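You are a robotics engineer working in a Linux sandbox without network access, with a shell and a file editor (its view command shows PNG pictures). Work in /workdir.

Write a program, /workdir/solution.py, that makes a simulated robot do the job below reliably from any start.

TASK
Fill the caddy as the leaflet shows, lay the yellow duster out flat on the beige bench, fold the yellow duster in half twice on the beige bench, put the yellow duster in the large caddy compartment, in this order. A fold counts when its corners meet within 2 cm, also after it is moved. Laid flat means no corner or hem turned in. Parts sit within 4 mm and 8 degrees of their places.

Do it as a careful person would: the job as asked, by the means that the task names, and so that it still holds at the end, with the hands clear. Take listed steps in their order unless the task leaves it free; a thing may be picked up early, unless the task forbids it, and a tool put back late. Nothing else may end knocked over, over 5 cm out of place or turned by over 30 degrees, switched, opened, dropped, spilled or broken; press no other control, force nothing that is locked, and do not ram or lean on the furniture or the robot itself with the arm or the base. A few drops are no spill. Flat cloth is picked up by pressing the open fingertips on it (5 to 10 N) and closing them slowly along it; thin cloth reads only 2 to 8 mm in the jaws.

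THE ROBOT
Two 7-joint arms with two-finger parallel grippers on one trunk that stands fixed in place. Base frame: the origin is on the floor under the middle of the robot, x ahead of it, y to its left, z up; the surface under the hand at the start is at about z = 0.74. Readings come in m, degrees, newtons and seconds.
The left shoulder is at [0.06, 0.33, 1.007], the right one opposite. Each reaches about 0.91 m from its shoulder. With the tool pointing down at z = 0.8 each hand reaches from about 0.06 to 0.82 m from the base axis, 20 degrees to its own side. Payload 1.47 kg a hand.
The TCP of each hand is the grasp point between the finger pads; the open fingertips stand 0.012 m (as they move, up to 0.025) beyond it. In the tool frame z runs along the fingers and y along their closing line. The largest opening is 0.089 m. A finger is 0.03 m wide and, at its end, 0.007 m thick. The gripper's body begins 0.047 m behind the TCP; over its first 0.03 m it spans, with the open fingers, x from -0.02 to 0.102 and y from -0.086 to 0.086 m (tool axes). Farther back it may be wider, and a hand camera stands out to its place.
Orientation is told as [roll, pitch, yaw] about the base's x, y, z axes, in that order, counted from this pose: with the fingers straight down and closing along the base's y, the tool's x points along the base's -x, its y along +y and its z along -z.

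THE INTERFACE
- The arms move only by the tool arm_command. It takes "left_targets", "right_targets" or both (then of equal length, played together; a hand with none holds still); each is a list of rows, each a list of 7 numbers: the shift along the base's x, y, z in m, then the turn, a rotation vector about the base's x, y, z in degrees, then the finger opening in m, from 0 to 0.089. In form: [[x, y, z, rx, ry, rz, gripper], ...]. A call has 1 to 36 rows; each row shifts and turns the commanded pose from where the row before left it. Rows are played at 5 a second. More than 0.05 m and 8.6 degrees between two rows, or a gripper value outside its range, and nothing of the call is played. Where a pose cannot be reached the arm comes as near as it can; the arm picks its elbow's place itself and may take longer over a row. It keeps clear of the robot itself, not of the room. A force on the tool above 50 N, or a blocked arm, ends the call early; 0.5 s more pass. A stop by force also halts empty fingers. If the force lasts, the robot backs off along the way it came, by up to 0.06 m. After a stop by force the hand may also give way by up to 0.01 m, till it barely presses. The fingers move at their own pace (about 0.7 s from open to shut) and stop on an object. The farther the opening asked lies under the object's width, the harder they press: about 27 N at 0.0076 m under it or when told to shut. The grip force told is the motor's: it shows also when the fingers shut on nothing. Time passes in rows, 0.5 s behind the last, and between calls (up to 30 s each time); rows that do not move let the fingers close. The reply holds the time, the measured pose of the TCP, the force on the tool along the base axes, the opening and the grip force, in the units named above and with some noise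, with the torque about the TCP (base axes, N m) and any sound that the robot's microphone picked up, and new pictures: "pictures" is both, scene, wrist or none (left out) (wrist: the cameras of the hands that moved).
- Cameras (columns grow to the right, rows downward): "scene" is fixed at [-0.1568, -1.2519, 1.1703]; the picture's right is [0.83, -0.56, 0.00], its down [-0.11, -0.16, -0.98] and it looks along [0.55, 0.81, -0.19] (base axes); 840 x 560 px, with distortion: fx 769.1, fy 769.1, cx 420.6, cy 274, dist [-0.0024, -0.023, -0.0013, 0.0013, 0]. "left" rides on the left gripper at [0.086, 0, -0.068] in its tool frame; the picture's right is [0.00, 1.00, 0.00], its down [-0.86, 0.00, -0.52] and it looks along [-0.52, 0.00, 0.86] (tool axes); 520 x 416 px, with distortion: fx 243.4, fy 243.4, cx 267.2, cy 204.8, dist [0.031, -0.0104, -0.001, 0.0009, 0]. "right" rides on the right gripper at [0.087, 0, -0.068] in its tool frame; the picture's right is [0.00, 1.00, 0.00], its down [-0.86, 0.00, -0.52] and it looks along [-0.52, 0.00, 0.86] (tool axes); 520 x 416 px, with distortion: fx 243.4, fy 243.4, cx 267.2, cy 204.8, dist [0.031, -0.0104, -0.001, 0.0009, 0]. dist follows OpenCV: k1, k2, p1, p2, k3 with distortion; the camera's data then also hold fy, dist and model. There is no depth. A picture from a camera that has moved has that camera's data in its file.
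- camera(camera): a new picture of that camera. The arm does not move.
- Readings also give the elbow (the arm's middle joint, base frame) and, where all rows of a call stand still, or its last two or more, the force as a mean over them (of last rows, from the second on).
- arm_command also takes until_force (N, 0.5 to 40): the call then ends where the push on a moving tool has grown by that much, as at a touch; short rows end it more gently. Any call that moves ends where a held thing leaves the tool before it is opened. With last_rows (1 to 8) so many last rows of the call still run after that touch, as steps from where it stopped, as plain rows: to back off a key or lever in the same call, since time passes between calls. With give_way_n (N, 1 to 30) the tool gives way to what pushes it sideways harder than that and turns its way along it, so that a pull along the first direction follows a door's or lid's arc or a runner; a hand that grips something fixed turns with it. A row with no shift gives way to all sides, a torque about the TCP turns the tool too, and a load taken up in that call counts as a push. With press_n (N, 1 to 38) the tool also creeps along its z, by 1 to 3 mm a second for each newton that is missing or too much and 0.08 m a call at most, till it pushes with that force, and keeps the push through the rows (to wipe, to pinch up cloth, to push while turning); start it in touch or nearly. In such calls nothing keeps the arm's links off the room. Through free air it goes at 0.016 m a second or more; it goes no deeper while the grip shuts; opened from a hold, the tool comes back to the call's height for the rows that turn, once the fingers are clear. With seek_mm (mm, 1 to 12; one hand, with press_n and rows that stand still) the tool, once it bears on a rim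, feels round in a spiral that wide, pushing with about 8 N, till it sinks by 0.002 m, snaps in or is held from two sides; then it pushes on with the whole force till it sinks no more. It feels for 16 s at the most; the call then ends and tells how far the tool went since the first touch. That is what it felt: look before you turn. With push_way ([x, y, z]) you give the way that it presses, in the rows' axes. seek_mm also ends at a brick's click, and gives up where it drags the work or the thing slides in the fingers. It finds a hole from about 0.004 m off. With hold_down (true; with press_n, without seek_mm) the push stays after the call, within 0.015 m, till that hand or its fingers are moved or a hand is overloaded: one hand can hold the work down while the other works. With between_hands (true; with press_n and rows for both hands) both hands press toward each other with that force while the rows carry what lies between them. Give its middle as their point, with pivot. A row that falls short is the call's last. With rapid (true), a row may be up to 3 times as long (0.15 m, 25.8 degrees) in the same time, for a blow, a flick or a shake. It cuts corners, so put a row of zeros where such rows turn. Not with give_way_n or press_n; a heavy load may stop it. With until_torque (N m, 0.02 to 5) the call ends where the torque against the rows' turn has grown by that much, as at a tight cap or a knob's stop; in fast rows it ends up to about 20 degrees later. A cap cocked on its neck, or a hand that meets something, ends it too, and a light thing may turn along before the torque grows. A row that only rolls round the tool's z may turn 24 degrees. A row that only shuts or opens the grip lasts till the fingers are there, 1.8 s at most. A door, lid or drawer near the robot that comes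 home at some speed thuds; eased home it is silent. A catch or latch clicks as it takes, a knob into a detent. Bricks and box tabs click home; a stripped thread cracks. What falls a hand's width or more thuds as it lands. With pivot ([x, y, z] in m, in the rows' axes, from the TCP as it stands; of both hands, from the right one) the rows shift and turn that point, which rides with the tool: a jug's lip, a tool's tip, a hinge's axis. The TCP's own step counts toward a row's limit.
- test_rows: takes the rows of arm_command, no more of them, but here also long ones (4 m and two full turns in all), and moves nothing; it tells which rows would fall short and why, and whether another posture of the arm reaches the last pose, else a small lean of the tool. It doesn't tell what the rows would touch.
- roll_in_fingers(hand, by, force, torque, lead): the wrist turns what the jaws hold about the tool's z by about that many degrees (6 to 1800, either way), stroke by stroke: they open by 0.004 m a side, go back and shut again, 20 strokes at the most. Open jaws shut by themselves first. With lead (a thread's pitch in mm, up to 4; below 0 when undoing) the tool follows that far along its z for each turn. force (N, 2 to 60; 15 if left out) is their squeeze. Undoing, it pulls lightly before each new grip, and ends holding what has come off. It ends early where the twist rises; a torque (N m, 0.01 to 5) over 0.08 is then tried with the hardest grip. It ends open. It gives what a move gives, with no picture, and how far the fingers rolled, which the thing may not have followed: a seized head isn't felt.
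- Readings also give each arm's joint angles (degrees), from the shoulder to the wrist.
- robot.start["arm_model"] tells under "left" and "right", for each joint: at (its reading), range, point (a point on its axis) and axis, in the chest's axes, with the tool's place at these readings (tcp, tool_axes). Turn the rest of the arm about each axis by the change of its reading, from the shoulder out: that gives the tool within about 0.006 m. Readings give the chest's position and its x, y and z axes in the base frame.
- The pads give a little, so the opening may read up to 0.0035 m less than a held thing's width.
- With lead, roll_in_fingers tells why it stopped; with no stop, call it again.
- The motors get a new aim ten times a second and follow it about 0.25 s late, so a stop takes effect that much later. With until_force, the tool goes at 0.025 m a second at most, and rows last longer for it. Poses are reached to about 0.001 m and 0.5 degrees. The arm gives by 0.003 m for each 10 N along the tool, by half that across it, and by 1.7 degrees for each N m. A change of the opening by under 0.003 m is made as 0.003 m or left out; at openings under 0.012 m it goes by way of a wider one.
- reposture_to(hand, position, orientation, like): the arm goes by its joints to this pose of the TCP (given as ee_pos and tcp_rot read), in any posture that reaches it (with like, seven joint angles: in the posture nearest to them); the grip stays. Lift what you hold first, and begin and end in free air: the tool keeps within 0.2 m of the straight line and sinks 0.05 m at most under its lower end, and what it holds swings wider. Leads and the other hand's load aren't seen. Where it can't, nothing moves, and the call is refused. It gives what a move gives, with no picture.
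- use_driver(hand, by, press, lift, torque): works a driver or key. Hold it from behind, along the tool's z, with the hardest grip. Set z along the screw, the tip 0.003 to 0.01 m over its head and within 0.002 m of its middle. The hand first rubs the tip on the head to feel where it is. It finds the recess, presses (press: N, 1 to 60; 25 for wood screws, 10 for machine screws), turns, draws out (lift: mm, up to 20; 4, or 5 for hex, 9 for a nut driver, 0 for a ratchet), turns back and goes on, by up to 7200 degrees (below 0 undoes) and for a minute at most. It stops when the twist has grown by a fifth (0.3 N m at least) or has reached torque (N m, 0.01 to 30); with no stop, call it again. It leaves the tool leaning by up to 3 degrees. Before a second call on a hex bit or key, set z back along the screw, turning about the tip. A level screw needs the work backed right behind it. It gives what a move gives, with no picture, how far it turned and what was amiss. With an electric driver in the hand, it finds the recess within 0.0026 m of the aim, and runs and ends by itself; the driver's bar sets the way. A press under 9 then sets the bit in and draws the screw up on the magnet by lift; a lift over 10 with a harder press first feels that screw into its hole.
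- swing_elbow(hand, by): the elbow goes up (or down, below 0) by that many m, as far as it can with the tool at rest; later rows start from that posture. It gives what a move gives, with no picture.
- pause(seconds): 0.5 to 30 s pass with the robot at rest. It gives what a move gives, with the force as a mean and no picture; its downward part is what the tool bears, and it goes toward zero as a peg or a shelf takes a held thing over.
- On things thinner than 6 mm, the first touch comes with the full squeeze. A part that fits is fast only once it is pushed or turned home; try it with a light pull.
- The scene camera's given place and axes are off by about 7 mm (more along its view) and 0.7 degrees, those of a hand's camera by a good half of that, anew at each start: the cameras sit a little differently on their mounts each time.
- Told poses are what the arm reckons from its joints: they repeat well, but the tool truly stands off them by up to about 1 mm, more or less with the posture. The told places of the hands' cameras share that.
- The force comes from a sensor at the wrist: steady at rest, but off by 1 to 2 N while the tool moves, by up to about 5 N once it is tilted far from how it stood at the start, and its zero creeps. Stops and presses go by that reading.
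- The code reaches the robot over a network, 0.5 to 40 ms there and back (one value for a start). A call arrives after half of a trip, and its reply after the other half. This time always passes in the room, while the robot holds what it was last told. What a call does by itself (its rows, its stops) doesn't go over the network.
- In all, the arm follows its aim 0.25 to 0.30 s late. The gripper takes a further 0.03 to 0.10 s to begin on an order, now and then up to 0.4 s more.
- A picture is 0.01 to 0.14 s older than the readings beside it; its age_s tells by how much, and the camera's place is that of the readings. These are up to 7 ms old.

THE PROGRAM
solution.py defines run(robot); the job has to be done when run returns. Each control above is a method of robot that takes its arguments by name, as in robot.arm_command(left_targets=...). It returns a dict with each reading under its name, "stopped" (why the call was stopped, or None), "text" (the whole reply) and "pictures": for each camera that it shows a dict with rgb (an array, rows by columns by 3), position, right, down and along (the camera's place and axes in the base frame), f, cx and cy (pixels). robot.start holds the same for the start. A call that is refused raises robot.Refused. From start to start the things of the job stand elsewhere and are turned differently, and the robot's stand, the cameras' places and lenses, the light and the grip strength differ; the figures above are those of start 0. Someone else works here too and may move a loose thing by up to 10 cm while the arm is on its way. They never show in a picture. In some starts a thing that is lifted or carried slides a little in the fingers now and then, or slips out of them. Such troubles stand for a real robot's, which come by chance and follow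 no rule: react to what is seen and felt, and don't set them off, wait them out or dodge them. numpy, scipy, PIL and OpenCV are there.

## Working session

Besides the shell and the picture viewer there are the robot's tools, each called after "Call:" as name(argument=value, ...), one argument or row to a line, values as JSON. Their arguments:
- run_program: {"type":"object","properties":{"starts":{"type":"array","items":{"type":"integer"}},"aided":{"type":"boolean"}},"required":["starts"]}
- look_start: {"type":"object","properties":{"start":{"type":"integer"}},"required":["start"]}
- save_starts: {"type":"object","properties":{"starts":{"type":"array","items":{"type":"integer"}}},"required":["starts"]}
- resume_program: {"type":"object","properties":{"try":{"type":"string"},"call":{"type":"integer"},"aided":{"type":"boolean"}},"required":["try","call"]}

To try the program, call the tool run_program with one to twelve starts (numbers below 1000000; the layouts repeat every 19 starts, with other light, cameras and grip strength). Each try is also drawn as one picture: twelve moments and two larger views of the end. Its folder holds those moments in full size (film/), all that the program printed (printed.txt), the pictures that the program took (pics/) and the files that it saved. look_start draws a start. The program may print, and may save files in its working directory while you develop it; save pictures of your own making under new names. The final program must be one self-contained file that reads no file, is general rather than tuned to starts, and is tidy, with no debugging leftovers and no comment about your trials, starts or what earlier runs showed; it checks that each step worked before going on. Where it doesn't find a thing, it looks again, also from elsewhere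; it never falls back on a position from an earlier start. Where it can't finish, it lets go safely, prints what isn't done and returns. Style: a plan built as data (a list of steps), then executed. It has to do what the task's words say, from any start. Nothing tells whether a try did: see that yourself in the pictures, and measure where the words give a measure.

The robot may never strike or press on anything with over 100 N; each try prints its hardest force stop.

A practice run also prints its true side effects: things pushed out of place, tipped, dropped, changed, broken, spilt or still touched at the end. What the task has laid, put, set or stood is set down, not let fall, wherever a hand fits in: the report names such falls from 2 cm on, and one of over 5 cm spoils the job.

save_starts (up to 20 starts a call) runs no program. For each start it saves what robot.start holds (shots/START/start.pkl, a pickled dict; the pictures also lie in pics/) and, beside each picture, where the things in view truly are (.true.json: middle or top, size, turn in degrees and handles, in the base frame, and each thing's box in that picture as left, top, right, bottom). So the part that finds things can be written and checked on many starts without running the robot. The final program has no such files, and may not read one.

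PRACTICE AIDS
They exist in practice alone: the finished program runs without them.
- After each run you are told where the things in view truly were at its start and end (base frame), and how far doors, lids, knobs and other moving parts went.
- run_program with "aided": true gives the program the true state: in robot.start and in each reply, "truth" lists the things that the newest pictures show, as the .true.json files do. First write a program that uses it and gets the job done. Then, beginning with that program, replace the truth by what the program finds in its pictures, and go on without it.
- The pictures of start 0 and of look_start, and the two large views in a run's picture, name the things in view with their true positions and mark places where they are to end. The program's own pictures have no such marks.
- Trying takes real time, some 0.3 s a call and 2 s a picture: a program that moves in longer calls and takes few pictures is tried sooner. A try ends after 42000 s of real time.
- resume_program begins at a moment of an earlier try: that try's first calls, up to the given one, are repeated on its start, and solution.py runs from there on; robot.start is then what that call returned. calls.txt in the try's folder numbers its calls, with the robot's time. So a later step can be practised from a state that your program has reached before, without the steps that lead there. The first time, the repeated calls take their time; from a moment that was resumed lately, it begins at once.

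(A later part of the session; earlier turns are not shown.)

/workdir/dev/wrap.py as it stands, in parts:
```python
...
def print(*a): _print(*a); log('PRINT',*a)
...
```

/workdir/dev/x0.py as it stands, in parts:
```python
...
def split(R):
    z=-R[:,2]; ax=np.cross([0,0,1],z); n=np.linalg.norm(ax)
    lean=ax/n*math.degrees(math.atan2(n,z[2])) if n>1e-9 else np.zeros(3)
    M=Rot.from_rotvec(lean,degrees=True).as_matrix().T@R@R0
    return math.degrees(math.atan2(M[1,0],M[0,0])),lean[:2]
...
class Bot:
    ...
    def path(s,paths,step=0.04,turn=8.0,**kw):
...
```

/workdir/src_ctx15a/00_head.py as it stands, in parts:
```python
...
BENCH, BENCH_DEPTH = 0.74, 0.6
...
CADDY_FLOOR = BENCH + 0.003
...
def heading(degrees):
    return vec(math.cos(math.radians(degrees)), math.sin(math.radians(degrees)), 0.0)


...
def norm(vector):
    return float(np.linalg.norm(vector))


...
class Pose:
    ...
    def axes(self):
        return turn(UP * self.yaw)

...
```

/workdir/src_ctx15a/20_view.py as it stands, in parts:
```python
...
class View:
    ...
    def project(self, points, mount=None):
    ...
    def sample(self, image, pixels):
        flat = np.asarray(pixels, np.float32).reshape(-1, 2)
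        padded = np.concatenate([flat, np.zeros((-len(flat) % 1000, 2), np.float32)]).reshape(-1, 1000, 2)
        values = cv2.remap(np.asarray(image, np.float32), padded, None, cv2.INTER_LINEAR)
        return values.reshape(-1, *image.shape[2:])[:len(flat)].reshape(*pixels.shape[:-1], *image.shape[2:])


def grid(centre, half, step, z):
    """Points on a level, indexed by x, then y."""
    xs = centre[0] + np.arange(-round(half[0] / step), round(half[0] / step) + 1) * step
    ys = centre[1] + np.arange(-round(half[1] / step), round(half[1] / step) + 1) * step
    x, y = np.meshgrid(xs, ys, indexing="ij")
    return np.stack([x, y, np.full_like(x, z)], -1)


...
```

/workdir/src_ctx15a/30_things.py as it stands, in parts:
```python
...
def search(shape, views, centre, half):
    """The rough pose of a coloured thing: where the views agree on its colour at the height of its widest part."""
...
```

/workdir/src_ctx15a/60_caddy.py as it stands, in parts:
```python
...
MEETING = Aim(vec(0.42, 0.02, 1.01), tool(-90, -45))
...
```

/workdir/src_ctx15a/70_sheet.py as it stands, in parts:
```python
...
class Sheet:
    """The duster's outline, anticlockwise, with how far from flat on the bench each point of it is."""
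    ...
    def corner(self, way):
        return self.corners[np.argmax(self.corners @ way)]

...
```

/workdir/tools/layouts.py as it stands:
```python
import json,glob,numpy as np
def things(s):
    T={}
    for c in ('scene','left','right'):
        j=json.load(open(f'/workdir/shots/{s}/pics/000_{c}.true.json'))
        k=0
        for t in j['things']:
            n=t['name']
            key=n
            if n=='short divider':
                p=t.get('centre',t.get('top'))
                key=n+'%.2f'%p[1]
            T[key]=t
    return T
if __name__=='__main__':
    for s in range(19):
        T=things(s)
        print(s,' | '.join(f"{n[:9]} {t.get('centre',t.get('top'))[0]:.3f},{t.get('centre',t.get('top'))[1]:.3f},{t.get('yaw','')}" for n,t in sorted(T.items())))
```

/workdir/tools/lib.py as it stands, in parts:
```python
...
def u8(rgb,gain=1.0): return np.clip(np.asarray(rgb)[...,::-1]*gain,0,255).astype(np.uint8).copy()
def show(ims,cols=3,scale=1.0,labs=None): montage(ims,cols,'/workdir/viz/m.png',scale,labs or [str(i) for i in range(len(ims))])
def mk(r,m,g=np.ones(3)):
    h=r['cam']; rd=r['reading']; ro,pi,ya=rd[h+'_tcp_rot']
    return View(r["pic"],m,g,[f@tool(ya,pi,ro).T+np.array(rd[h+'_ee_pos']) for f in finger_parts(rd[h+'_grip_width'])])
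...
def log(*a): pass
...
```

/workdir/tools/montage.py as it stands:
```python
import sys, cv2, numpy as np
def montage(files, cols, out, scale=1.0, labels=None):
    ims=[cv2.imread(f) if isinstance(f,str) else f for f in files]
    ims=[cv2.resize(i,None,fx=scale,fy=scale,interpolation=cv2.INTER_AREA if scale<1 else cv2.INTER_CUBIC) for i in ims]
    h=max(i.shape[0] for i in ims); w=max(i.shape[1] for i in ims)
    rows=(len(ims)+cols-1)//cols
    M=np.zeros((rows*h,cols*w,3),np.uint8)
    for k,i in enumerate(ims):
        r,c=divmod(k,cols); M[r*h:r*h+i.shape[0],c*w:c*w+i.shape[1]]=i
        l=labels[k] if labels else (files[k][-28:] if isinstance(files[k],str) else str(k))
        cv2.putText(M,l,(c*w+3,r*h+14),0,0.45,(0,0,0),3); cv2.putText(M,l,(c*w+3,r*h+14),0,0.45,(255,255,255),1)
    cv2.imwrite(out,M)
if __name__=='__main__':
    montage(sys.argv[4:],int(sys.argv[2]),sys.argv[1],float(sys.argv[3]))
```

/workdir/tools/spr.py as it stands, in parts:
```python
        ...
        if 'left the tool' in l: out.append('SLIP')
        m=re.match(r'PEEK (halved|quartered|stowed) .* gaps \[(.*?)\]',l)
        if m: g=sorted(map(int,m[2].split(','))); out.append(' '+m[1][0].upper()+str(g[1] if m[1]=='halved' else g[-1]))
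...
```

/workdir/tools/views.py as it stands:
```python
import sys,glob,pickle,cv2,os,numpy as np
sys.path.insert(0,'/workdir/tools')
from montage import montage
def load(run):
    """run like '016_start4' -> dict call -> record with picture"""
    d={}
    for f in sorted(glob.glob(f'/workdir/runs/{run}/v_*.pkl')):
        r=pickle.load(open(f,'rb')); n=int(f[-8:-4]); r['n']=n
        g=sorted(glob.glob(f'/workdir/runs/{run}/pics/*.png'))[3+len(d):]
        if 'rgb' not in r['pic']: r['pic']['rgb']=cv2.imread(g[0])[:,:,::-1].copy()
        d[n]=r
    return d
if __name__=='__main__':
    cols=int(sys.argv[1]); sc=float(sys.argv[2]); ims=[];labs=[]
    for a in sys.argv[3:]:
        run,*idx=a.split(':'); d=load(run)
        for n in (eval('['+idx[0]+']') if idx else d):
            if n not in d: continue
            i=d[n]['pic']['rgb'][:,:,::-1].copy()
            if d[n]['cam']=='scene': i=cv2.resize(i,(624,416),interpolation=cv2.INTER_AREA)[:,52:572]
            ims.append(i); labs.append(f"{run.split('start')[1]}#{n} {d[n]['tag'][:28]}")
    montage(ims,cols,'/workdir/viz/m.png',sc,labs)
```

View /workdir/viz/m.png

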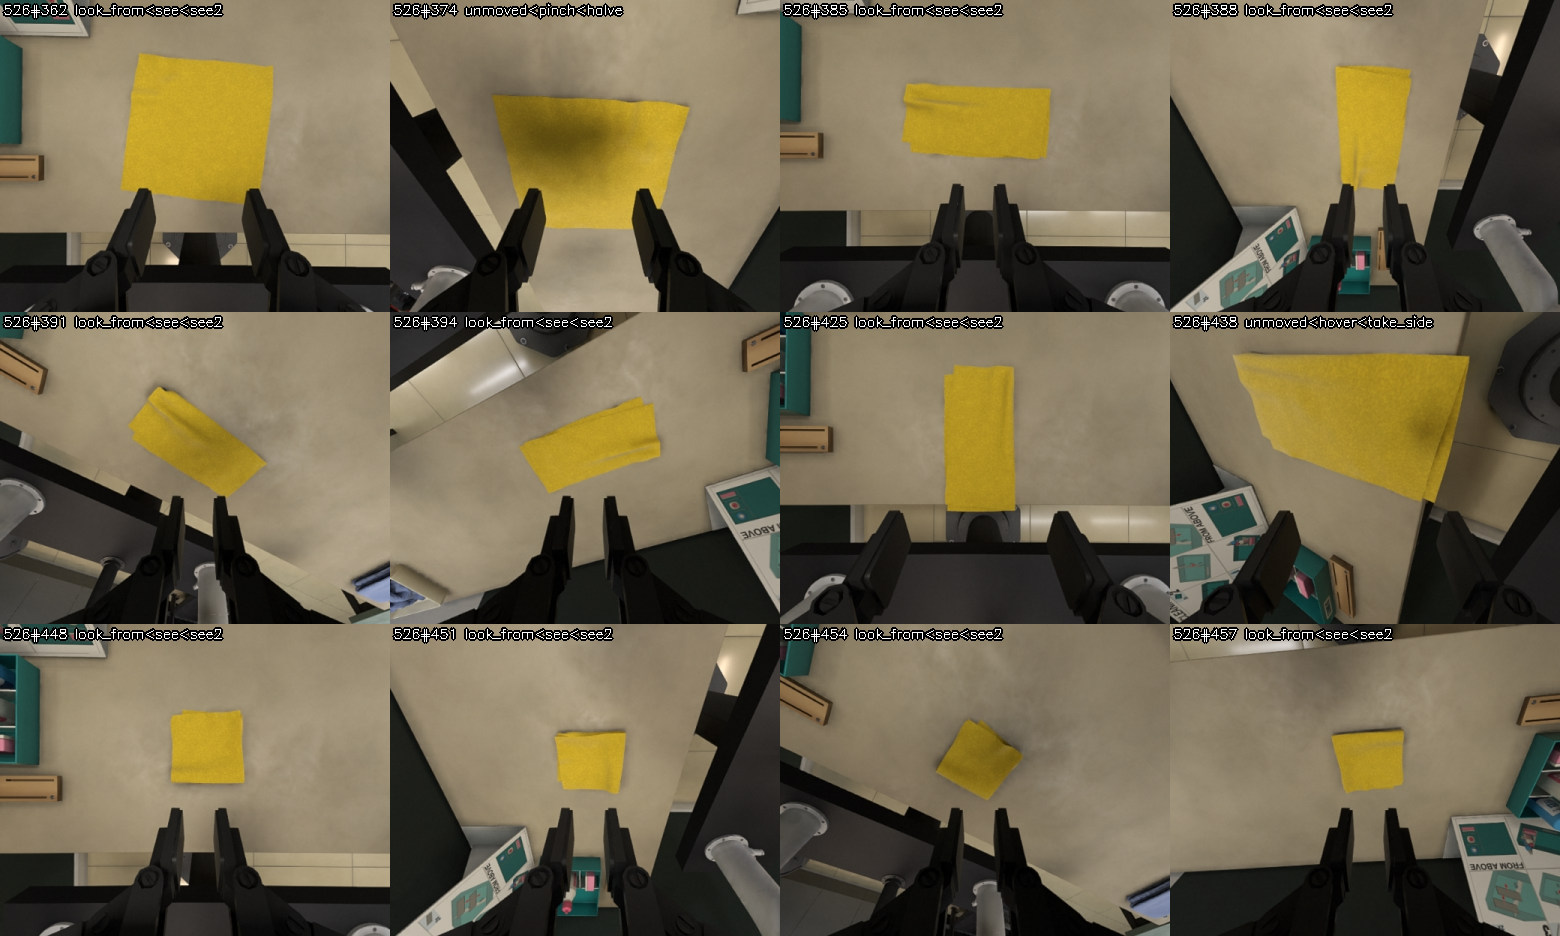

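```bash
cd /workdir; cat tools/ruf.py; ls runs | cut -c1-3 | uniq | tr '\n' ' '; for r in $(ls runs | cut -c1-3 | uniq | tail -22); do echo -n "$r:$(cat runs/${r}_*/log.txt 2>/dev/null | grep -c 'PEEK halved'):$(ls runs/${r}_*/v_* 2>/dev/null | wc -l) "; done
```

```text
from lib import *
import re,os
for f in sorted(sum((glob.glob(f'/workdir/runs/{a}_*/log.txt') for a in sys.argv[1:]),[])):
    L=open(f).read().split('\n'); d=os.path.dirname(f)
    mount=np.array(eval(re.search(r'\[.*?\]',next(l for l in L if l.startswith('MOUNT')))[0])); cams=[]
    for l in L:
        m=re.match(r'  #(\d+) camera left look_from<(see|check_stowed)',l)
        if m: cams.append(int(m[1]))
        m=re.search(r'ruf (\d+)',l)
        if m and l.startswith('SEE'): ruf=int(m[1])
        m=re.match(r'PEEK (halved|quartered|stowed|laid) .* gaps \[(.*?)\]',l)
        if m:
            g=sorted(map(int,m[2].split(','))); g=g[1] if m[1]=='halved' else g[-1]
            if m[1]!='stowed' and ruf<30 and g<20: continue
            R=[pickle.load(open(d+'/v_%04d.pkl'%n,'rb')) for n in cams[-(3 if m[1]=='stowed' else 4):]]
            t=[t for t in R[0]['truth'] if t['name']=='yellow duster'][0]
            sh=Sheet([mk(r,mount) for r in R],np.array(t['centre']),CADDY_FLOOR+0.006 if m[1]=='stowed' else BENCH+0.001)
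            ways={'halved':(135,225),'quartered':(45,),'stowed':(135,),'laid':(bearing(np.median(t['own_corners'],0)-sh.centre),)}[m[1]]
            print(d[-3:],m[1],'g',g,'stray',round(sh.stray*1000),'side',round(sh.sides.max()*1000),[max(round(sh.ruffled(heading(w),r)*1e6) for w in ways) for r in (0.05,0.07,0.09,1)])
002 003 004 005 006 007 008 009 010 011 012 013 014 015 016 017 018 019 020 021 022 023 024 025 026 027 028 029 030 031 032 033 034 035 036 037 038 039 040 041 042 043 044 045 046 047 048 049 050 051 052 053 054 055 056 057 058 059 060 061 062 063 064 065 066 067 068 069 070 071 072 073 074 075 079 080 081 082 083 084 085 087 088 089 090 065:0:494 066:0:1181 067:0:1309 068:0:15 069:0:21 070:0:19 071:0:0 072:0:1515 073:0:16 074:0:641 075:0:0 079:0:42 080:0:8 081:0:8 082:21:2138 083:0:475 084:12:1472 085:11:761 087:10:1359 088:0:0 089:13:1776 090:7:1203 
```

```bash
cd /workdir; cat > tools/notch.py <<'E'
from lib import *
import re,os
rows=[]
for f in sorted(sum((glob.glob(f'/workdir/runs/{a}_*/log.txt') for a in sys.argv[1:]),[])):
    L=open(f).read().split('\n'); d=os.path.dirname(f)
    ms=[l for l in L if l.startswith('MOUNT')]
    if not ms: continue
    mount=np.array(eval(re.search(r'\[.*?\]',ms[0])[0])); cams=[]
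    for l in L:
        m=re.match(r'  #(\d+) camera left look_from<(see|check_stowed)',l)
        if m: cams.append(int(m[1]))
        m=re.match(r'PEEK (halved|quartered|stowed) .* gaps \[(.*?)\]',l)
        if m:
            g=sorted(map(int,m[2].split(','))); g=g[1] if m[1]=='halved' else g[-1]
            ns=cams[-(3 if m[1]=='stowed' else 4):]
            try:
                R=[pickle.load(open(d+'/v_%04d.pkl'%n,'rb')) for n in ns]
                t=[t for t in R[0]['truth'] if t['name']=='yellow duster'][0]
                sh=Sheet([mk(r,mount) for r in R],np.array(t['centre']),CADDY_FLOOR+0.006 if m[1]=='stowed' else BENCH+0.001)
            except Exception as e: print(d,repr(e)); continue
            ways={'halved':(135,225),'quartered':(45,),'stowed':(135,)}[m[1]]
            bl=max(np.linalg.norm(sh.outline-sh.corner(heading(w)),axis=1).min() for w in ways)
            hull=cv2.convexHull(np.float32(sh.outline[:,:2]*1000))
            dent=max(max([cv2.pointPolygonTest(hull,tuple(map(float,p[:2]*1000)),True) for p in sh.outline if norm(p-sh.corner(heading(w)))<0.05] or [99]) for w in ways)
            dg=abs(norm(sh.corners[0]-sh.corners[2])-norm(sh.corners[1]-sh.corners[3]))
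            rows.append((m[1],g,d.split('/')[-1].replace('_start',':')+':'+str(ns[0]),'st',round(sh.stray*1000),'bl',round(bl*1000),'dent',round(dent),'dg',round(dg*1000),sorted(np.round(sh.sides*1000).astype(int).tolist())))
pickle.dump(rows,open('/tmp/notch.pkl','wb'))
for kind in ('halved','quartered','stowed'):
    r=[x for x in rows if x[0]==kind]; good=[x for x in r if x[1]<=(9 if kind=='halved' else 13)]
    print(kind,len(r),'good',len(good),*[f"{n} {sorted(x[i] for x in good)[-5:]}" for n,i in (('st',4),('bl',6),('dent',8),('dg',10))],'sides',np.min([x[11] for x in good],0),np.max([x[11] for x in good],0))
    for x in sorted(r):
        if x not in good: print('  ',*x[1:])
E
cd tools; time python notch.py 082 083 084 085 087 089 090
```

```text
halved 74 good 64 st [5, 5, 8, 12, 13] bl [5, 5, 5, 5, 6] dent [2, 2, 3, 3, 3] dg [4, 4, 4, 5, 5] sides [143 149 299 305] [153 156 309 310]
   10 084:408:423 st 10 bl 4 dent 1 dg 4 [141, 154, 307, 307]
   10 087:433:571 st 3 bl 2 dent 1 dg 2 [151, 152, 305, 308]
   11 084:406:339 st 12 bl 4 dent 2 dg 4 [147, 155, 309, 310]
   11 084:407:349 st 3 bl 3 dent 2 dg 1 [151, 152, 302, 306]
   11 085:413:78 st 4 bl 5 dent 2 dg 4 [151, 153, 305, 308]
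   14 082:304:531 st 3 bl 4 dent 1 dg 2 [152, 153, 306, 308]
   15 090:528:334 st 4 bl 5 dent 1 dg 3 [151, 152, 305, 308]
   30 090:526:385 st 13 bl 14 dent 8 dg 0 [147, 152, 311, 313]
   57 082:301:607 st 7 bl 8 dent 1 dg 6 [150, 151, 294, 306]
   58 082:301:376 st 11 bl 7 dent 1 dg 11 [147, 148, 301, 314]
quartered 64 good 53 st [4, 5, 5, 5, 8] bl [4, 5, 5, 5, 5] dent [2, 2, 2, 2, 2] dg [5, 5, 5, 5, 9] sides [146 148 151 153] [152 154 156 161]
   14 084:402:418 st 3 bl 3 dent 1 dg 2 [152, 152, 153, 154]
   15 082:307:261 st 3 bl 3 dent 1 dg 0 [150, 151, 152, 155]
   15 090:526:685 st 4 bl 4 dent 1 dg 4 [150, 154, 154, 154]
   16 082:308:664 st 4 bl 5 dent 2 dg 0 [149, 151, 153, 153]
   16 085:417:204 st 7 bl 5 dent 1 dg 5 [145, 152, 155, 156]
   17 082:300:335 st 3 bl 3 dent 1 dg 1 [150, 151, 153, 154]
   18 082:302:654 st 4 bl 3 dent 1 dg 0 [151, 153, 153, 154]
   18 085:404:228 st 4 bl 5 dent 1 dg 1 [152, 152, 154, 156]
   19 082:305:596 st 3 bl 4 dent 1 dg 0 [151, 152, 152, 154]
   32 090:526:448 st 10 bl 11 dent 6 dg 10 [150, 151, 152, 153]
   100 082:304:577 st 3 bl 3 dent 1 dg 1 [150, 151, 153, 154]
stowed 41 good 33 st [6, 7, 8, 8, 8] bl [4, 4, 5, 5, 5] dent [2, 2, 2, 2, 4] dg [4, 4, 4, 7, 14] sides [114 149 150 152] [151 152 154 158]
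   14 087:430:455 st 7 bl 6 dent 1 dg 7 [136, 151, 152, 157]
   14 087:434:604 st 8 bl 3 dent 2 dg 5 [150, 151, 153, 154]
   14 089:517:895 st 7 bl 8 dent 3 dg 5 [142, 149, 150, 158]
   14 090:529:776 st 6 bl 1 dent 1 dg 6 [147, 151, 152, 152]
   16 090:526:734 st 4 bl 5 dent 2 dg 0 [150, 151, 154, 155]
   18 084:402:468 st 7 bl 2 dent 1 dg 5 [149, 151, 152, 155]
   19 089:517:637 st 5 bl 3 dent 3 dg 8 [123, 149, 154, 155]
   41 090:526:498 st 13 bl 17 dent 5 dg 14 [154, 154, 155, 161]
real	0m40.805s
user	0m34.154s
sys	0m6.075s
```

```bash
cd /workdir; cat > tools/flatq.py <<'E'
import glob,re,sys,numpy as np
rows=[]
for f in sorted(sum((glob.glob(f'/workdir/runs/{a}_*/log.txt') for a in sys.argv[1:]),[])):
    for l in open(f):
        m=re.match(r'SEE (\S+) (\S+) \[(.*?)\] curl (\d+) blunt (\S+) ruf (\d+) open ([\d.]+) top (\S+) gaps \[(.*?)\].* z \[(.*)\]',l)
        if m: last=m
        if l.startswith('HALVE'):
            m=last; s=np.array(m[3].split(),float); g=np.array(m[9].split(','),int)
            rows.append([int(s.min()),f.split('/')[-2].replace('_start',':'),'st',round(float(m[2])*1000,1),'ruf',m[6],'top',round(float(m[8])*1000-741),'dg',g[4]-g[5],m[10].replace(', ','/')])
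        m=re.match(r'PEEK (halved|quartered|stowed) .* gaps \[(.*?)\]',l)
        if m and rows: g=sorted(map(int,m[2].split(','))); rows[-1].append(m[1][0].upper()+str(g[1] if m[1]=='halved' else g[-1]))
print(len(rows),sorted(r[0] for r in rows))
for r in sorted(rows):
    if r[0]<301 or abs(r[9])>6 or any(int(x[1:])>14 for x in r[11:]): print(*r)
E
python tools/flatq.py 084 085 087 089 090
```

```text
54 [293, 293, 294, 295, 295, 296, 297, 298, 298, 298, 299, 300, 300, 300, 300, 300, 301, 301, 301, 301, 301, 301, 302, 302, 302, 302, 302, 302, 302, 302, 302, 302, 302, 302, 302, 303, 303, 303, 303, 303, 303, 303, 303, 303, 303, 304, 304, 304, 304, 304, 304, 304, 304, 305]
293 084:407 st 3.0 ruf 3 top 8 dg 12 0/3/2/0 H11 Q10 S10
293 090:526 st 5.5 ruf 0 top 11 dg 13 0/0/0/7 H30 Q32 S41
294 085:413 st 6.3 ruf 0 top 9 dg 9 0/5/0/2 H11
295 084:403 st 5.0 ruf 0 top 7 dg 1 0/2/1/0 H7 Q12 S10
295 090:526 st 3.7 ruf 0 top 7 dg 0 0/0/0/6 H4 Q15 S16
296 085:412 st 4.2 ruf 0 top 11 dg 10 1/0/0/7 H8
297 087:342 st 4.5 ruf 0 top 9 dg 2 0/1/4/0 H3 Q11 S10
298 084:401 st 4.9 ruf 0 top 10 dg -3 0/0/0/0 H5 Q11 S12
298 084:408 st 4.1 ruf 0 top 6 dg 8 0/0/0/3 H10
298 090:525 st 4.5 ruf 0 top 11 dg 11 0/0/0/11 H6 Q7 S9
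299 090:528 st 4.7 ruf 0 top 15 dg 6 0/0/15/0 H15 Q12 S10
300 084:405 st 3.2 ruf 0 top 6 dg 7 0/2/0/2 H5 Q6 S7
300 084:405 st 4.2 ruf 0 top 6 dg 7 0/2/0/2
300 084:406 st 5.3 ruf 0 top 8 dg 16 0/3/0/3 H11 Q11 S11
300 087:418 st 5.0 ruf 0 top 9 dg 8 0/0/0/4 H6 Q12 S10
300 089:515 st 4.9 ruf 0 top 10 dg -1 0/0/0/0 H6 Q11 S9
301 084:400 st 4.1 ruf 0 top 5 dg 7 0/0/0/0 H6 Q10 S12
301 084:402 st 3.8 ruf 0 top 11 dg 8 0/6/0/0 H8 Q14 S18
301 089:510 st 3.4 ruf 0 top 5 dg 10 0/0/0/0 H8 Q11 S11
302 084:409 st 3.3 ruf 0 top 4 dg 10 0/1/0/0 H7 Q13 S13
302 085:417 st 4.7 ruf 0 top 13 dg 12 0/0/0/13 H6 Q16
302 087:430 st 5.1 ruf 0 top 6 dg 13 0/0/0/0 H9 Q11 S14
302 087:431 st 5.5 ruf 0 top 8 dg 11 1/0/0/7 H8 Q9 S9
302 087:433 st 4.7 ruf 0 top 7 dg 12 0/0/4/0 H10 Q13 S12
302 087:436 st 2.6 ruf 0 top 5 dg 12 0/0/0/0 H8 Q12 S11
302 089:508 st 4.4 ruf 0 top 8 dg 12 0/0/0/5 H7 Q10 S7
302 089:511 st 3.5 ruf 0 top 6 dg 11 0/0/0/3 H8 Q7 S7
302 090:524 st 5.0 ruf 0 top 12 dg 9 0/7/12/0 H7 Q12 S12
303 085:404 st 3.8 ruf 16 top 12 dg 6 0/12/0/0 H5 Q18
303 087:429 st 7.3 ruf 0 top 17 dg 10 0/0/0/17 H4 Q7 S9
303 089:517 st 4.5 ruf 0 top 7 dg -3 0/2/0/0 H3 Q11 S19
303 089:519 st 4.2 ruf 0 top 5 dg 7 0/0/0/0 H6 Q11 S12
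303 089:520 st 3.5 ruf 0 top 5 dg 8 0/0/5/0 H8 Q13 S11
303 090:527 st 3.9 ruf 0 top 7 dg 8 0/0/0/4 H7 Q9 S8
304 085:410 st 4.5 ruf 0 top 14 dg 9 0/0/0/14 H4
304 087:435 st 4.1 ruf 0 top 7 dg 8 0/0/0/3 H7 Q9 S10
304 089:516 st 3.3 ruf 0 top 8 dg 10 0/1/0/3 H8 Q8 S8
```

```bash
cd /workdir; cat tools/lib.py | head -30; sed -n 494,514p runs/090_start530/log.txt | grep camera; grep MOUNT runs/090_start530/log.txt; grep -nE "PRINT|STUDY|RESCUE|DRAG|REACH|INHAND near|left the tool" runs/090_start522/log.txt | cut -c1-220
```

```text
import glob,sys,pickle,json
for _f in sorted(glob.glob('/workdir/src/*.py')): exec(compile(open(_f).read(),_f,'exec'))
sys.path.insert(0,'/workdir/tools')
from montage import montage
from views import load
from layouts import things as layout
np.set_printoptions(precision=4,suppress=True,linewidth=180)
def u8(rgb,gain=1.0): return np.clip(np.asarray(rgb)[...,::-1]*gain,0,255).astype(np.uint8).copy()
def show(ims,cols=3,scale=1.0,labs=None): montage(ims,cols,'/workdir/viz/m.png',scale,labs or [str(i) for i in range(len(ims))])
def mk(r,m,g=np.ones(3)):
    h=r['cam']; rd=r['reading']; ro,pi,ya=rd[h+'_tcp_rot']
    return View(r["pic"],m,g,[f@tool(ya,pi,ro).T+np.array(rd[h+'_ee_pos']) for f in finger_parts(rd[h+'_grip_width'])])
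def err(p,t): return f"({(p.x-t['centre'][0])*1000:.1f},{(p.y-t['centre'][1])*1000:.1f},{wrap(p.yaw-t['yaw']-90):.1f})" if p else None
def tp(t): return Pose(*t['centre'][:2],t['yaw']+90)
def history(run,names=None):
    """prints the changes of the true poses over a run"""
    last={}
    for n,r in load(run).items():
        k=0
        for t in r['truth'] or []:
            nm=t['name']
            if nm=='short divider': nm+=str(k); k+=1
            if 'centre' not in t or nm in('yellow duster',) or (names and nm not in names): continue
            v=(t['centre'],t.get('yaw'),t.get('tilt'))
            if last.get(nm)!=v: print(n,r['tag'][:24],nm,*v)
            last[nm]=v
def log(*a): pass
terr=tlie=lambda *a:''
  #369 camera left look_from<look_around<hunt
  #372 camera left look_from<look_around<hunt
  #375 camera left look_from<look_around<hunt
  #378 camera left look_from<look_around<hunt
  #381 camera left look_from<look_around<hunt
  #384 camera left look_from<look_around<hunt
MOUNT [-0.002048339716171938, -0.0022414045928062184, 0.004142952009852572, 0.20304645983080544, -0.2552666890020458, 0.4074024552854432] (512.3,381.1,-0.99) (361.3,360.1,0.00)
144:INHAND near short divider gripped [ 0.  -0.9 -0.8] yaw 0 tilt 0 w 0.0029 20.9 
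149:INHAND near short divider lifted [ 0.3 -0.4 -0.6] yaw 0 tilt 0 w 0.0029 21.0 
150:  #112 138s/141 travel<fit<execute l:[0.5024 0.32  0.8786] [ -0.2 -0.2 158.5] F[ 0.1 -1.3 0.6] T[0.12 0.02 0. ] w0.0 j[-1, 2, 3, 130, 0, 48, -20] stopped (left hand): the held thing left the tool; the commanded pose 
152:PRINT Looking again: the near short divider is not in the hand.
195:STUDY near short divider at [0.52  0.348 0.747] err [ 0.5 -0.4  1.7] tilt 86/90
196:DRAG near short divider [0.0131 0.0292 0.    ] (29.999999999999996, array([-0.,  0.,  0.]))
201:REACH -0.0066 stopped in row 22 (left hand): the force on the tool changed by as much as was asked; the commanded pose now lies on the row's line, as far along as the tool got
223:STUDY near short divider at [0.531 0.372 0.746] err [ 0.2 -0.2  0.9] tilt 91/90
224:RESCUE near short divider Jaws(width=0.044, approach=0.056, shut=0.0) [0.0265 0.0321 0.765 ] (170.44157283063655, array([ 2.4908, 14.7917,  0.    ])) None 0.0
229:REACH -0.0018 stopped in row 27 (left hand): the force on the tool changed by as much as was asked; the commanded pose now lies on the row's line, as far along as the tool got
233:INHAND near short divider gripped [-0.8 -1.  -0.4] yaw 88 tilt 90 w 0.0439 24.0 BIG
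238:INHAND near short divider lifted [-1.3 -1.7 -0.9] yaw -155 tilt 90 w 0.0439 23.3 BIG
257:INHAND near short divider handed [ 1.6  0.3 -1.8] yaw -180 tilt 134 w 0.0029 21.2 BIG
295:INHAND near short divider blocked [ 1.3  0.5 -1.2] yaw -180 tilt 179 w 0.0029 20.8 BIG
306:INHAND near short divider down [ 0.5 -0.2 -1.7] yaw -180 tilt 179 w 0.0029 21.0 BIG
331:STUDY near short divider at [0.538 0.101 0.763] err [-0.2 -2.6  1. ] tilt 4/180
347:INHAND near short divider gripped [-2.1  0.2  0.6] yaw -180 tilt 180 w 0.0029 20.9 BIG
352:INHAND near short divider lifted [-1.3  0.   0.8] yaw -180 tilt 180 w 0.0029 21.6 BIG
389:INHAND near short divider blocked [-1.1  1.   0.5] yaw -180 tilt 180 w 0.0029 20.8 BIG
400:INHAND near short divider down [-1.8 -0.   0.7] yaw -180 tilt 180 w 0.0029 21.1 BIG
425:STUDY near short divider at [0.535 0.103 0.763] err [ 0.4 -1.8  1.1] tilt 5/179
436:PRINT SHOVED (562.3,348.1,1.00) (565.0,261.0,2.00)
443:PRINT Looking again: the near short divider is not where it was.
486:STUDY near short divider at [0.455 0.302 0.761] err [-148.   140.4   -4.6] tilt 173/0
488:PRINT Could not put the near short divider in its place: the near short divider lies where it cannot be taken.
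491:PRINT UNDONE ['put the near short divider in its place', 'put the sponge in its place', 'put the cream cleaner in its place', 'put the glass spray in its place', 'check the filled caddy', 'lay the duster out flat', '
```

```bash
cd /workdir; cat src/35_fallen.py src/40_grips.py
```

```text
# ---------------------------------------------------------------- finding a fallen part

def ramp(values, low, high):
    return np.clip((values - low) / (high - low), 0, 1)


def whiteness(view, bench):
    """For each pixel, from 0 to 1, how surely it is white; `bench` are points that mostly lie on bare bench."""
    pixels = view.project(bench)
    tints = np.log(view.smooth + 4) @ np.array([(1, -1, 0), (-1, 0, 1), (0, 1, 0)], np.float32).T
    samples = view.sample(tints, pixels)[view.shows(pixels)]
    samples = samples[(abs(samples[:, 0] - 0.1) < 0.16) & (abs(samples[:, 0] + samples[:, 1] + 0.22) < 0.14)]
    redder, bluer, brighter = np.moveaxis(tints - np.median([*samples, (0.1, -0.32, 4.7)], 0), 2, 0)
    bright = np.float32(ramp(bluer, 0.03, 0.11) * ramp(redder, 0.12, 0.04) * ramp(brighter, -1.2, -0.8))
    core, disc = np.float32(bright * ramp(redder, -0.3, -0.15)), np.ones((3, 3), np.uint8)
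    ridges = ramp(cv2.morphologyEx(tints[..., 2], cv2.MORPH_TOPHAT, disc, iterations=4), 0.05, 0.15)
    core = np.maximum(cv2.morphologyEx(core, cv2.MORPH_OPEN, disc, iterations=2), core * ridges)
    return np.minimum(cv2.dilate(core, disc), bright * ramp(redder, -0.6, -0.3))


def read_end(view, end, axes):
    """For a divider's end that points along the axes' x: how far beyond `end` it lies, and its cut corner's side."""
    step = 0.00025
    patch = grid((-0.007, 0), (0.015, 0.028), step, 0.0) @ axes.T + end
    colours = np.moveaxis(np.log(view.sample(view.rgb, view.project(patch)) + 10), 2, 0)
    edges = np.float32(sum(ndimage.gaussian_gradient_magnitude(colour, 1.5) for colour in colours))
    corners = np.int32([(4, 0), (4, 56), (164, 56), (180, 48), (180, 0)])
    outline = cv2.polylines(np.zeros((61, 185), np.float32), [corners], False, 1)
    scores = {side: cv2.matchTemplate(edges, outline[:, ::side], cv2.TM_CCORR).max(1) for side in (1, -1)}
    side = max(scores, key=lambda one: scores[one].max())
    log('CUT',round(float((scores[1].max()/scores[-1].max()-1)*50),1),round((scores[side].argmax()*step-0.008)*1000,1))  #DEV
    return scores[side].argmax() * step - 0.008, side


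class Locator:
    """Finds how a part lies by laying its surface over its colours in several views."""

    def __init__(self, shape, views, caddy, bench):
        self.shape, self.views, self.caddy = shape, views, caddy
        self.images = [self.evidence(view, bench) for view in views]
        self.points, self.normals = shape.skin()
        self.white = shape.white(self.points[:, 0], self.points[:, 2])
        self.random = np.random.default_rng(0)

    def evidence(self, view, bench):
        """For each pixel: how white it is, how much it has the shape's own colour, and how much neither."""
        over_bench = view.silhouette([bench], 0)
        own = view.share(self.shape.colour) * (self.shape.colour is not BRIGHT)
        white = np.minimum(whiteness(view, bench), 1 - own)
        rest = (1 - white - own) * np.where(self.shape.colour is BRIGHT, over_bench, 1)
        return np.float32(np.dstack([white * over_bench, own, rest]) * view.clear[..., None])

    def behind_caddy(self, points, eye):
        local, eye = self.caddy.local(points), self.caddy.local(eye)
        at_rim = local + (eye - local) * np.maximum((CADDY_RIM - local[..., 2:]) / (eye[2] - local[..., 2:]), 0)
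        return np.all(abs(local[..., :2]) < CADDY_HALF, -1) != np.all(abs(at_rim[..., :2]) < CADDY_HALF, -1)

    def scores(self, middles, turns, images, every=1):
        """For each lie, the areas seen in right and in wrong colours. Upright faces mirror the colours round them."""
        points = (self.points[::every] - self.shape.middle) @ turns.transpose(0, 2, 1) + middles[:, None]
        normals, right, wrong = self.normals[::every] @ turns.transpose(0, 2, 1), 1e-9, 0.0
        lit = ramp(normals[..., 2] / np.linalg.norm(normals, axis=2), 0.1, 0.6)
        is_white = self.white[::every]
        for view, image in zip(self.views, images):
            sight = view.eye - middles
            areas = np.maximum(normals @ sight[..., None], 0)[..., 0] / np.linalg.norm(sight, axis=1)[:, None]
            areas[self.behind_caddy(points, view.eye)] = 0
            white, own, rest = np.moveaxis(view.sample(image, view.project(points)), 2, 0)
            right = right + (areas * np.where(is_white, white + 0.6 * own, own + 0.3 * white)).sum(1)
            wrong = wrong + (areas * rest * np.maximum(lit, np.where(is_white, 0.05, 0.5))).sum(1)
        return right, wrong + (right + wrong) * np.maximum(BENCH - 0.001 - points[..., 2].min(1), 0) / 0.03

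    def seeds(self, region):
        """Places in the region, the more of them where all views show the part's colours."""
        points = np.array([region + UP * height for height in np.arange(0.005, 0.1, 0.01)])
        suits = np.array([view.sample(cv2.dilate(image @ np.float32((1, 1, -1)), None), view.project(points))
                          * ~self.behind_caddy(points, view.eye) for view, image in zip(self.views, self.images)])
        chance = ndimage.gaussian_filter(np.maximum(suits.sum(0) - 1, 0), (0.5, 1.5, 1.5)).ravel() ** 3 + 1e-12
        return points.reshape(-1, 3)[self.random.choice(len(chance), 2000, p=chance / chance.sum())]

    def improve(self, middles, turns, kept, size):
        """Keeps so many of the best lies and tries changes of about that size on each."""
        images = [cv2.GaussianBlur(image, (0, 0), max(400 * size, 0.8)) for image in self.images]

        def merits():
            right, wrong = self.scores(middles, turns, images, 5 if size > 0.004 else 1)
            return right - wrong * min(0.002 / size, 1)

        best, firsts = np.argsort(-merits())[:kept], np.arange(kept) * 24
        for _ in range(12):
            steps = self.random.normal(size=(kept * 24, 6)) * self.random.random((kept * 24, 6)) ** 2 * 2 * size
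            spins = turn(steps[:, 3:] * 1500)
            steps[firsts], spins[firsts], spins[firsts + 1] = 0, np.eye(3), turn(AHEAD * 180)
            middles, turns = np.repeat(middles[best], 24, 0) + steps[:, :3], np.repeat(turns[best], 24, 0) @ spins
            best = firsts + merits().reshape(kept, 24).argmax(1)
        return middles[best], turns[best]

    def find(self, region):
        """The best lie in the region; None unless enough surface is seen, and nearly all of it in the right colours."""
        middles = self.seeds(region)
        turns = Rotation.from_quat(self.random.normal(size=(len(middles), 4))).as_matrix()
        for kept, size in ((32, 0.012), (16, 0.006), (6, 0.003), (3, 0.0015), (2, 0.0008)):
            middles, turns = self.improve(middles, turns, kept, size)
        right, wrong = self.scores(middles, turns, self.images)
        best = np.argmax(right - wrong)
        log('LOCATE',round(right[best]*1e4),round(right[best]/(right+wrong)[best],2),middles[best],round(math.degrees(math.acos(turns[best][2,2]))))  #DEV
        found = right[best] > max(0.001, 2 * wrong[best])
        return Lie(middles[best], turns[best], self.shape.middle) if found else None


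# ---------------------------------------------------------------- choosing a grip

@dataclass(frozen=True)
class Jaws:
    """The width that is gripped, the opening to come to it with, and the opening that holds it."""
    width: float
    approach: float
    shut: float


@dataclass(eq=False)
class Part:
    """One part of the kit: its place in the caddy's frame, and its grips from above as (offset, depth)."""
    name: str
    shape: Shape
    home: Pose
    jaws: Jaws
    grips: tuple

    def turned_to(self, pose):
        """The poses that are as good as the given one."""
        return [pose, pose.then(Pose(0, 0, 180))] if self.shape.colour is BRIGHT else [pose]


FACES, EDGES, NECK = Jaws(0.003, 0.014, 0.0), Jaws(0.044, 0.056, 0.0), Jaws(0.028, 0.05, 0.0)
LONG = Part("long divider", LONG_DIVIDER, Pose(0, -0.046, 90), FACES,
            ((0.0, 0.026), (0.012, 0.026), (0.025, 0.02), (0.04, 0.02), (0.06, 0.026)))
FAR = Part("far short divider", SHORT_DIVIDER, Pose(0.034, -0.101, 0), FACES,
           ((0.0, 0.026), (0.012, 0.026), (0.024, 0.026)))
NEAR = replace(FAR, name="near short divider", home=Pose(-0.034, -0.101, 0))
PAD = Part("sponge", SPONGE, Pose(-0.0678, -0.1003, 0, 0.003), Jaws(0.03, 0.046, 0.014),
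           ((0.0, 0.024), (0.012, 0.024), (0.024, 0.024), (0.0, 0.011)))
CLEANER = Part("cream cleaner", CREAM, Pose(0, -0.1003, 0, 0.003), NECK, ((0.0, 0.028),))
SPRAYER = Part("glass spray", SPRAY, Pose(0.0678, -0.1003, 0, 0.003), NECK, ((0.0, 0.035),))
DIVIDERS, LOOSE = (LONG, FAR, NEAR), (PAD, CLEANER, SPRAYER)
KIT = DIVIDERS + LOOSE


@dataclass
class Grip:
    """The tool's pose in the frame of the part that it holds."""
    point: np.ndarray
    axes: np.ndarray
    jaws: Jaws
    cost: float = 0.0

    def on(self, pose, lift=0.0):
        return pose.world(self.point) + UP * lift, pose.axes @ self.axes

    def holding(self, points, place, axes):
        """Where the part's points are with the tool at that pose."""
        return (points - self.point) @ self.axes @ axes.T + place


def grips_of(part):
    """All ways to take a standing part from above."""
    yaws = range(0, 360, 15) if part.shape.round else (90, 270)
    for yaw, pitch, (offset, depth) in product(yaws, (0, 10, -10, 20, -20, 30, -30), part.grips):
        axes = tool(yaw, pitch)
        for y in {offset, -offset}:
            point = vec(0.0, y, part.shape.top - depth + 0.006) - (tip_length(part.jaws.width) - 0.006) * axes[:, 2]
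            yield Grip(point, axes, part.jaws, abs(pitch) / 10 + offset / 0.02 + 5 * (depth < 0.015))


def room_for(grip, pose, obstacles):
    """The least gap between the obstacles and the gripper on its way down to the grip, less a margin for tall ones."""
    near = obstacles[np.linalg.norm((obstacles - pose.world(grip.point))[:, :2], axis=1) < 0.19]
    margins = 0.004 * (near[:, 2] > SPONGE.top + 0.004)
    return min((gripper_gaps(*grip.on(pose, up), grip.jaws.approach, near) - margins).min(initial=1.0)
               for up in (0.0, 0.03, 0.06))


def carrying_lift(hands, part, grip, start, goal, obstacles):
    """The least lift at which part and gripper pass well clear of all obstacles; or None."""
    tree = cKDTree(obstacles)

    def clear(joints):
        points, _, axes = hands.arm[LEFT].forward(joints)
        return (tree.query(grip.holding(part.shape.body, points[7], axes))[0].min() > 0.025
                and gripper_gaps(points[7], axes, grip.jaws.width, obstacles).min() > 0.015)

    for lift in (0.09, 0.12, 0.15, 0.175):
        ends = [hands.posture(LEFT, *grip.on(pose, lift), grip.jaws.approach) for pose in (start, goal)]
        if all(joints is not None for joints in ends):
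            route = hands.route(LEFT, *ends, grip.jaws.width)
            if all(map(clear, np.concatenate([np.linspace(*leg, 12) for leg in zip(route, route[1:])]))):
                return lift
    return None


def choose_grip(hands, part, start, goals, obstacles, suits=None):
    """The best grip that takes the part from its start to one of the goals, that goal and the lift; or None."""
    options, tall = [], obstacles[obstacles[:, 2] > CADDY_RIM + 0.005]
    for grip in filter(suits, grips_of(part)):
        room = room_for(grip, start, tall if part in DIVIDERS else obstacles)
        for goal in goals if room > 0.001 else []:
            least, cost = min(room, room_for(grip, goal, tall)), grip.cost
            for place, axes in (grip.on(start), grip.on(goal)):
                wrist = abs((yaw_and_lean(axes)[0] - hands.arm[LEFT].outward(place)) % 360 - 180)
                cost += wrist / 180 + max(wrist - 140, 0) / 10
            if least > 0.001:
                options.append((cost + max(0.008 - least, 0) / 0.002, grip, goal))
    for _, grip, goal in sorted(options, key=lambda option: option[0]):
        if all(hands.posture(LEFT, *grip.on(pose), grip.jaws.approach) is not None for pose in (goal, start)):
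            lift = carrying_lift(hands, part, grip, start, goal, obstacles)
            if lift:
                return grip, goal, lift
    return None
```

```bash
cd /workdir; sed -n 238,296p runs/090_start522/log.txt | grep -E "camera|DOWN|END" | cut -c1-150; grep -h "INHAND.*handed" runs/0[6-9]*/log.txt | sed 's/INHAND //;s/handed//;s/ w .*//' | awk '{printf "%s %s | ", $1,$NF}'
```

```text
  #190 camera left hand_over<put_from_edges<rescue
  #197 camera left tin<hand_over<put_from_edges
  #201 camera left sight_caddy<put<put_from_edges
DOWN near short divider (0.0,0.0,0.00) 0.0185 [0.01, 0.01, 0.0]
DOWN near short divider (0.8,0.0,0.00) 0.0204 [-0.04, 0.0, 0.01]
DOWN near short divider (-0.8,0.0,0.00) 0.0203 [-0.05, -0.02, 0.01]
DOWN near short divider (1.6,0.0,0.00) 0.0207 [-0.01, 0.0, 0.0]
DOWN near short divider (-1.6,0.0,0.00) 0.0202 [-0.01, 0.04, 0.01]
DOWN near short divider (2.5,0.0,0.00) 0.0201 [-0.02, -0.05, 0.02]
DOWN near short divider (-2.5,0.0,0.00) 0.0203 [-0.04, 0.02, 0.01]
  #226 camera left tin<put<put_from_edges
long 45 | long 135 | long 44 | long 45 | far 46 | near 44 | long 45 | near 46 | near 45 | near 45 | far 46 | long 44 | long 45 | far 135 | long 45 | long 45 | long 45 | far 44 | near 44 | near 135 | near 135 | long 44 | long 45 | long 45 | long 45 | near 45 | near 135 | long 45 | far 49 | long 45 | far 45 | near 45 | near 45 | near 44 | long 44 | near 46 | long 46 | near 46 | long 46 | long 45 | far 46 | near 44 | far 45 | near 134 | long 46 | far 45 | 
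```

```bash
cd /workdir; grep -E "^CUT|INHAND.*handed" runs/0[6-9]*/log.txt | sed 's/runs.//;s/.log.txt//;s/_start/:/;s/INHAND //;s/handed.*tilt//;s/ w .*//;s/ short//;s/ divider//' | tr '\n' ';' | sed 's/;[0-9:]*:\(long\|far\|near\)/ \1/g' | fold -w 220; ls tools | tr '\n' ' '
```

```text
066:153:long  45 long  135;072:153:CUT -3.5 long  44;072:153:CUT -4.2 long  45;072:155:CUT -2.9 far  46;072:155:CUT 0.4 near  44;072:157:CUT -2.7 long  45;072:157:CUT 2.1 near  46;072:157:CUT -3.0 near  45;072:157:CUT -0
.9 near  45;072:158:CUT -1.3 far  46;072:159:CUT 1.3 long  44;072:159:CUT 1.9 long  45;072:159:CUT -2.4 far  135;072:159:CUT 0.9;072:159:CUT -3.3 long  45;072:159:CUT 1.3;072:159:CUT 2.4 long  45;072:159:CUT -2.3 long  4
5;072:159:CUT -0.2 far  44;072:159:CUT 3.3 near  44;072:159:CUT -1.4 near  135;072:159:CUT 1.1 near  135;072:161:CUT -0.9 long  44;072:161:CUT -4.3 long  45;072:161:CUT 0.8 long  45;072:161:CUT -4.9 long  45;072:161:CUT 
4.1 near  45;072:161:CUT -0.9 near  135;074:155:CUT -3.9 1.7 long  45;074:155:CUT -5.5 2.0 far  49;074:155:CUT -4.8 1.7 long  45;074:155:CUT -4.8 0.3 far  45;074:156:CUT -2.1 1.5 near  45;074:156:CUT -3.4 -0.5 near  45;0
74:160:CUT 4.7 -1.0 near  44;074:160:CUT 3.9 0.3 long  44;074:160:CUT -2.6 1.2 near  46;074:161:CUT 2.1 0.8 long  46;074:161:CUT 3.0 1.7 near  46;087:433:CUT 2.4 2.3 long  46;087:434:CUT -4.9 0.8 long  45;089:508:CUT -4.
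0 -1.3 far  46;089:510:CUT 3.0 1.0 near  44;089:511:CUT -2.8 0.5 far  45;090:522:CUT 0.7 -1.7 near  134;090:524:CUT -0.1 -1.0 long  46;090:529:CUT 5.2 1.7 far  45;a.py b.sh both.py bott.py casts.py chain.py chamf.py chamf2.py chamf3.py chamf4.py cloth.py corners.py curl.py drops.py final.sh firstflat.py flat.py flatq.py folds.py hand.py jaws.py judge.py last.sh layouts.py lib.py lines.py loc.py montage.py names.py notch.py peeks.py plans.py q.py r.sh reach.py resc.py ruf.py s.sh shots.py spr.py sub.py sum.py surv.py tops.py trk.py views.py 
```

```bash
cd /workdir; python tools/views.py 2 1.5 090_start522:190,197
```

```text
(no output)
```

View /workdir/viz/m.png

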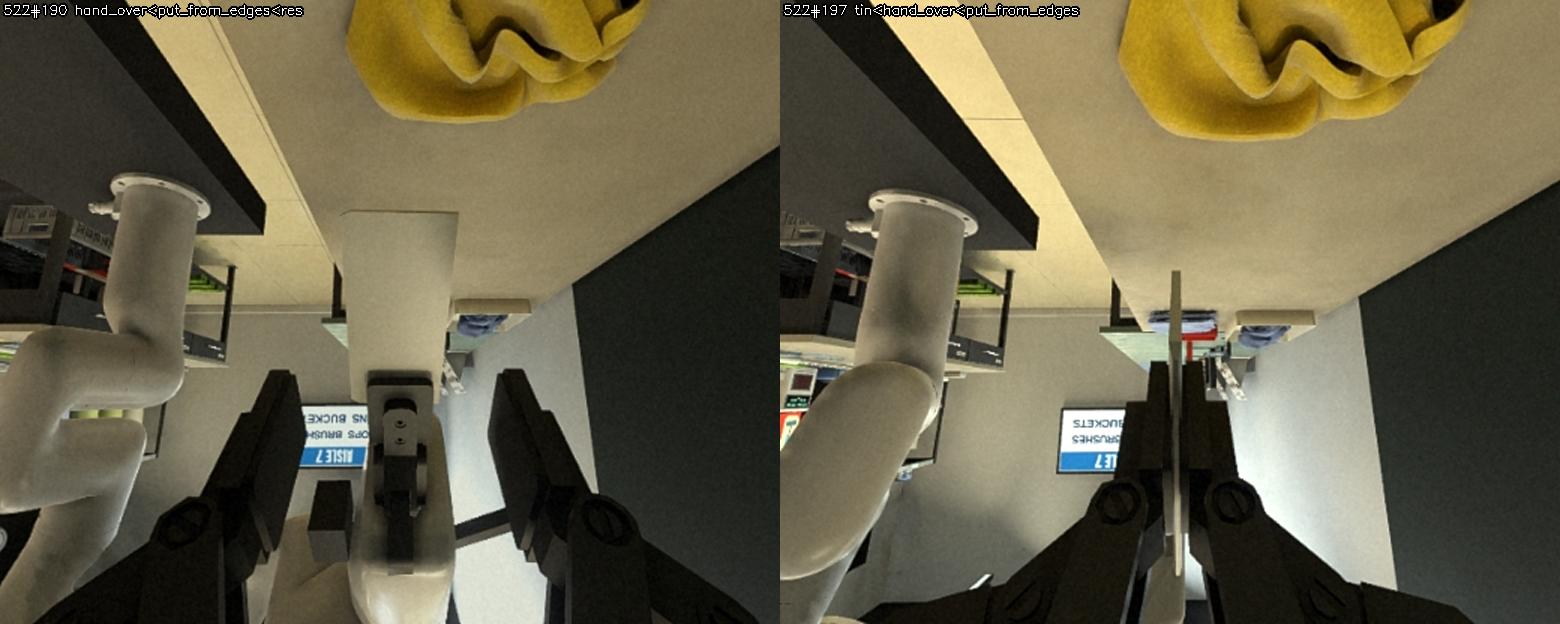

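```bash
cd /workdir; cat > tools/ends.py <<'E'
from lib import *
import re,os
out=[]
for f in sorted(sum((glob.glob(f'/workdir/runs/{a}_*/log.txt') for a in sys.argv[1:]),[])):
    L=open(f).read().split('\n'); d=os.path.dirname(f)
    ms=[l for l in L if l.startswith('MOUNT')]
    mount=np.array(eval(re.search(r'\[.*?\]',ms[0])[0])) if ms else np.zeros(6); n=None
    for l in L:
        m=re.match(r'  #(\d+) camera left hand_over',l)
        if m: n=int(m[1])
        if l.startswith('CUT'): cut=l.split()[1]
        m=re.match(r'INHAND (\w+).* handed .* tilt (\d+)',l)
        if m and n:
            side=(-1 if cut.startswith('-') else 1)*(1 if int(m[2])<90 else -1)
            r=pickle.load(open(d+'/v_%04d.pkl'%n,'rb'))
            if 'rgb' not in r['pic']: r=load(os.path.basename(d))[n]
            end=MEETING.place+(0.0995 if m[1]=='long' else 0.0485)*MEETING.axes[:,0]
            out.append((d[-12:].replace('_start',':')+':'+str(n),r,mount,end,side))
pickle.dump(out,open('/workdir/tools/ends.pkl','wb')); print(len(out))
ims=[]
for name,r,mount,end,side in out:
    v=mk(r,mount); patch=grid((-0.004,0),(0.012,0.028),0.00025,0.0)@MEETING.axes.T+end
    ims.append(u8(v.sample(v.rgb,v.project(patch)))[::-1].copy())
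show(ims,7,1.0,[o[0][4:]+' '+str(o[4]) for o in out])
E
cd tools; python ends.py 072 074 087 089 090
```

```text
44
```

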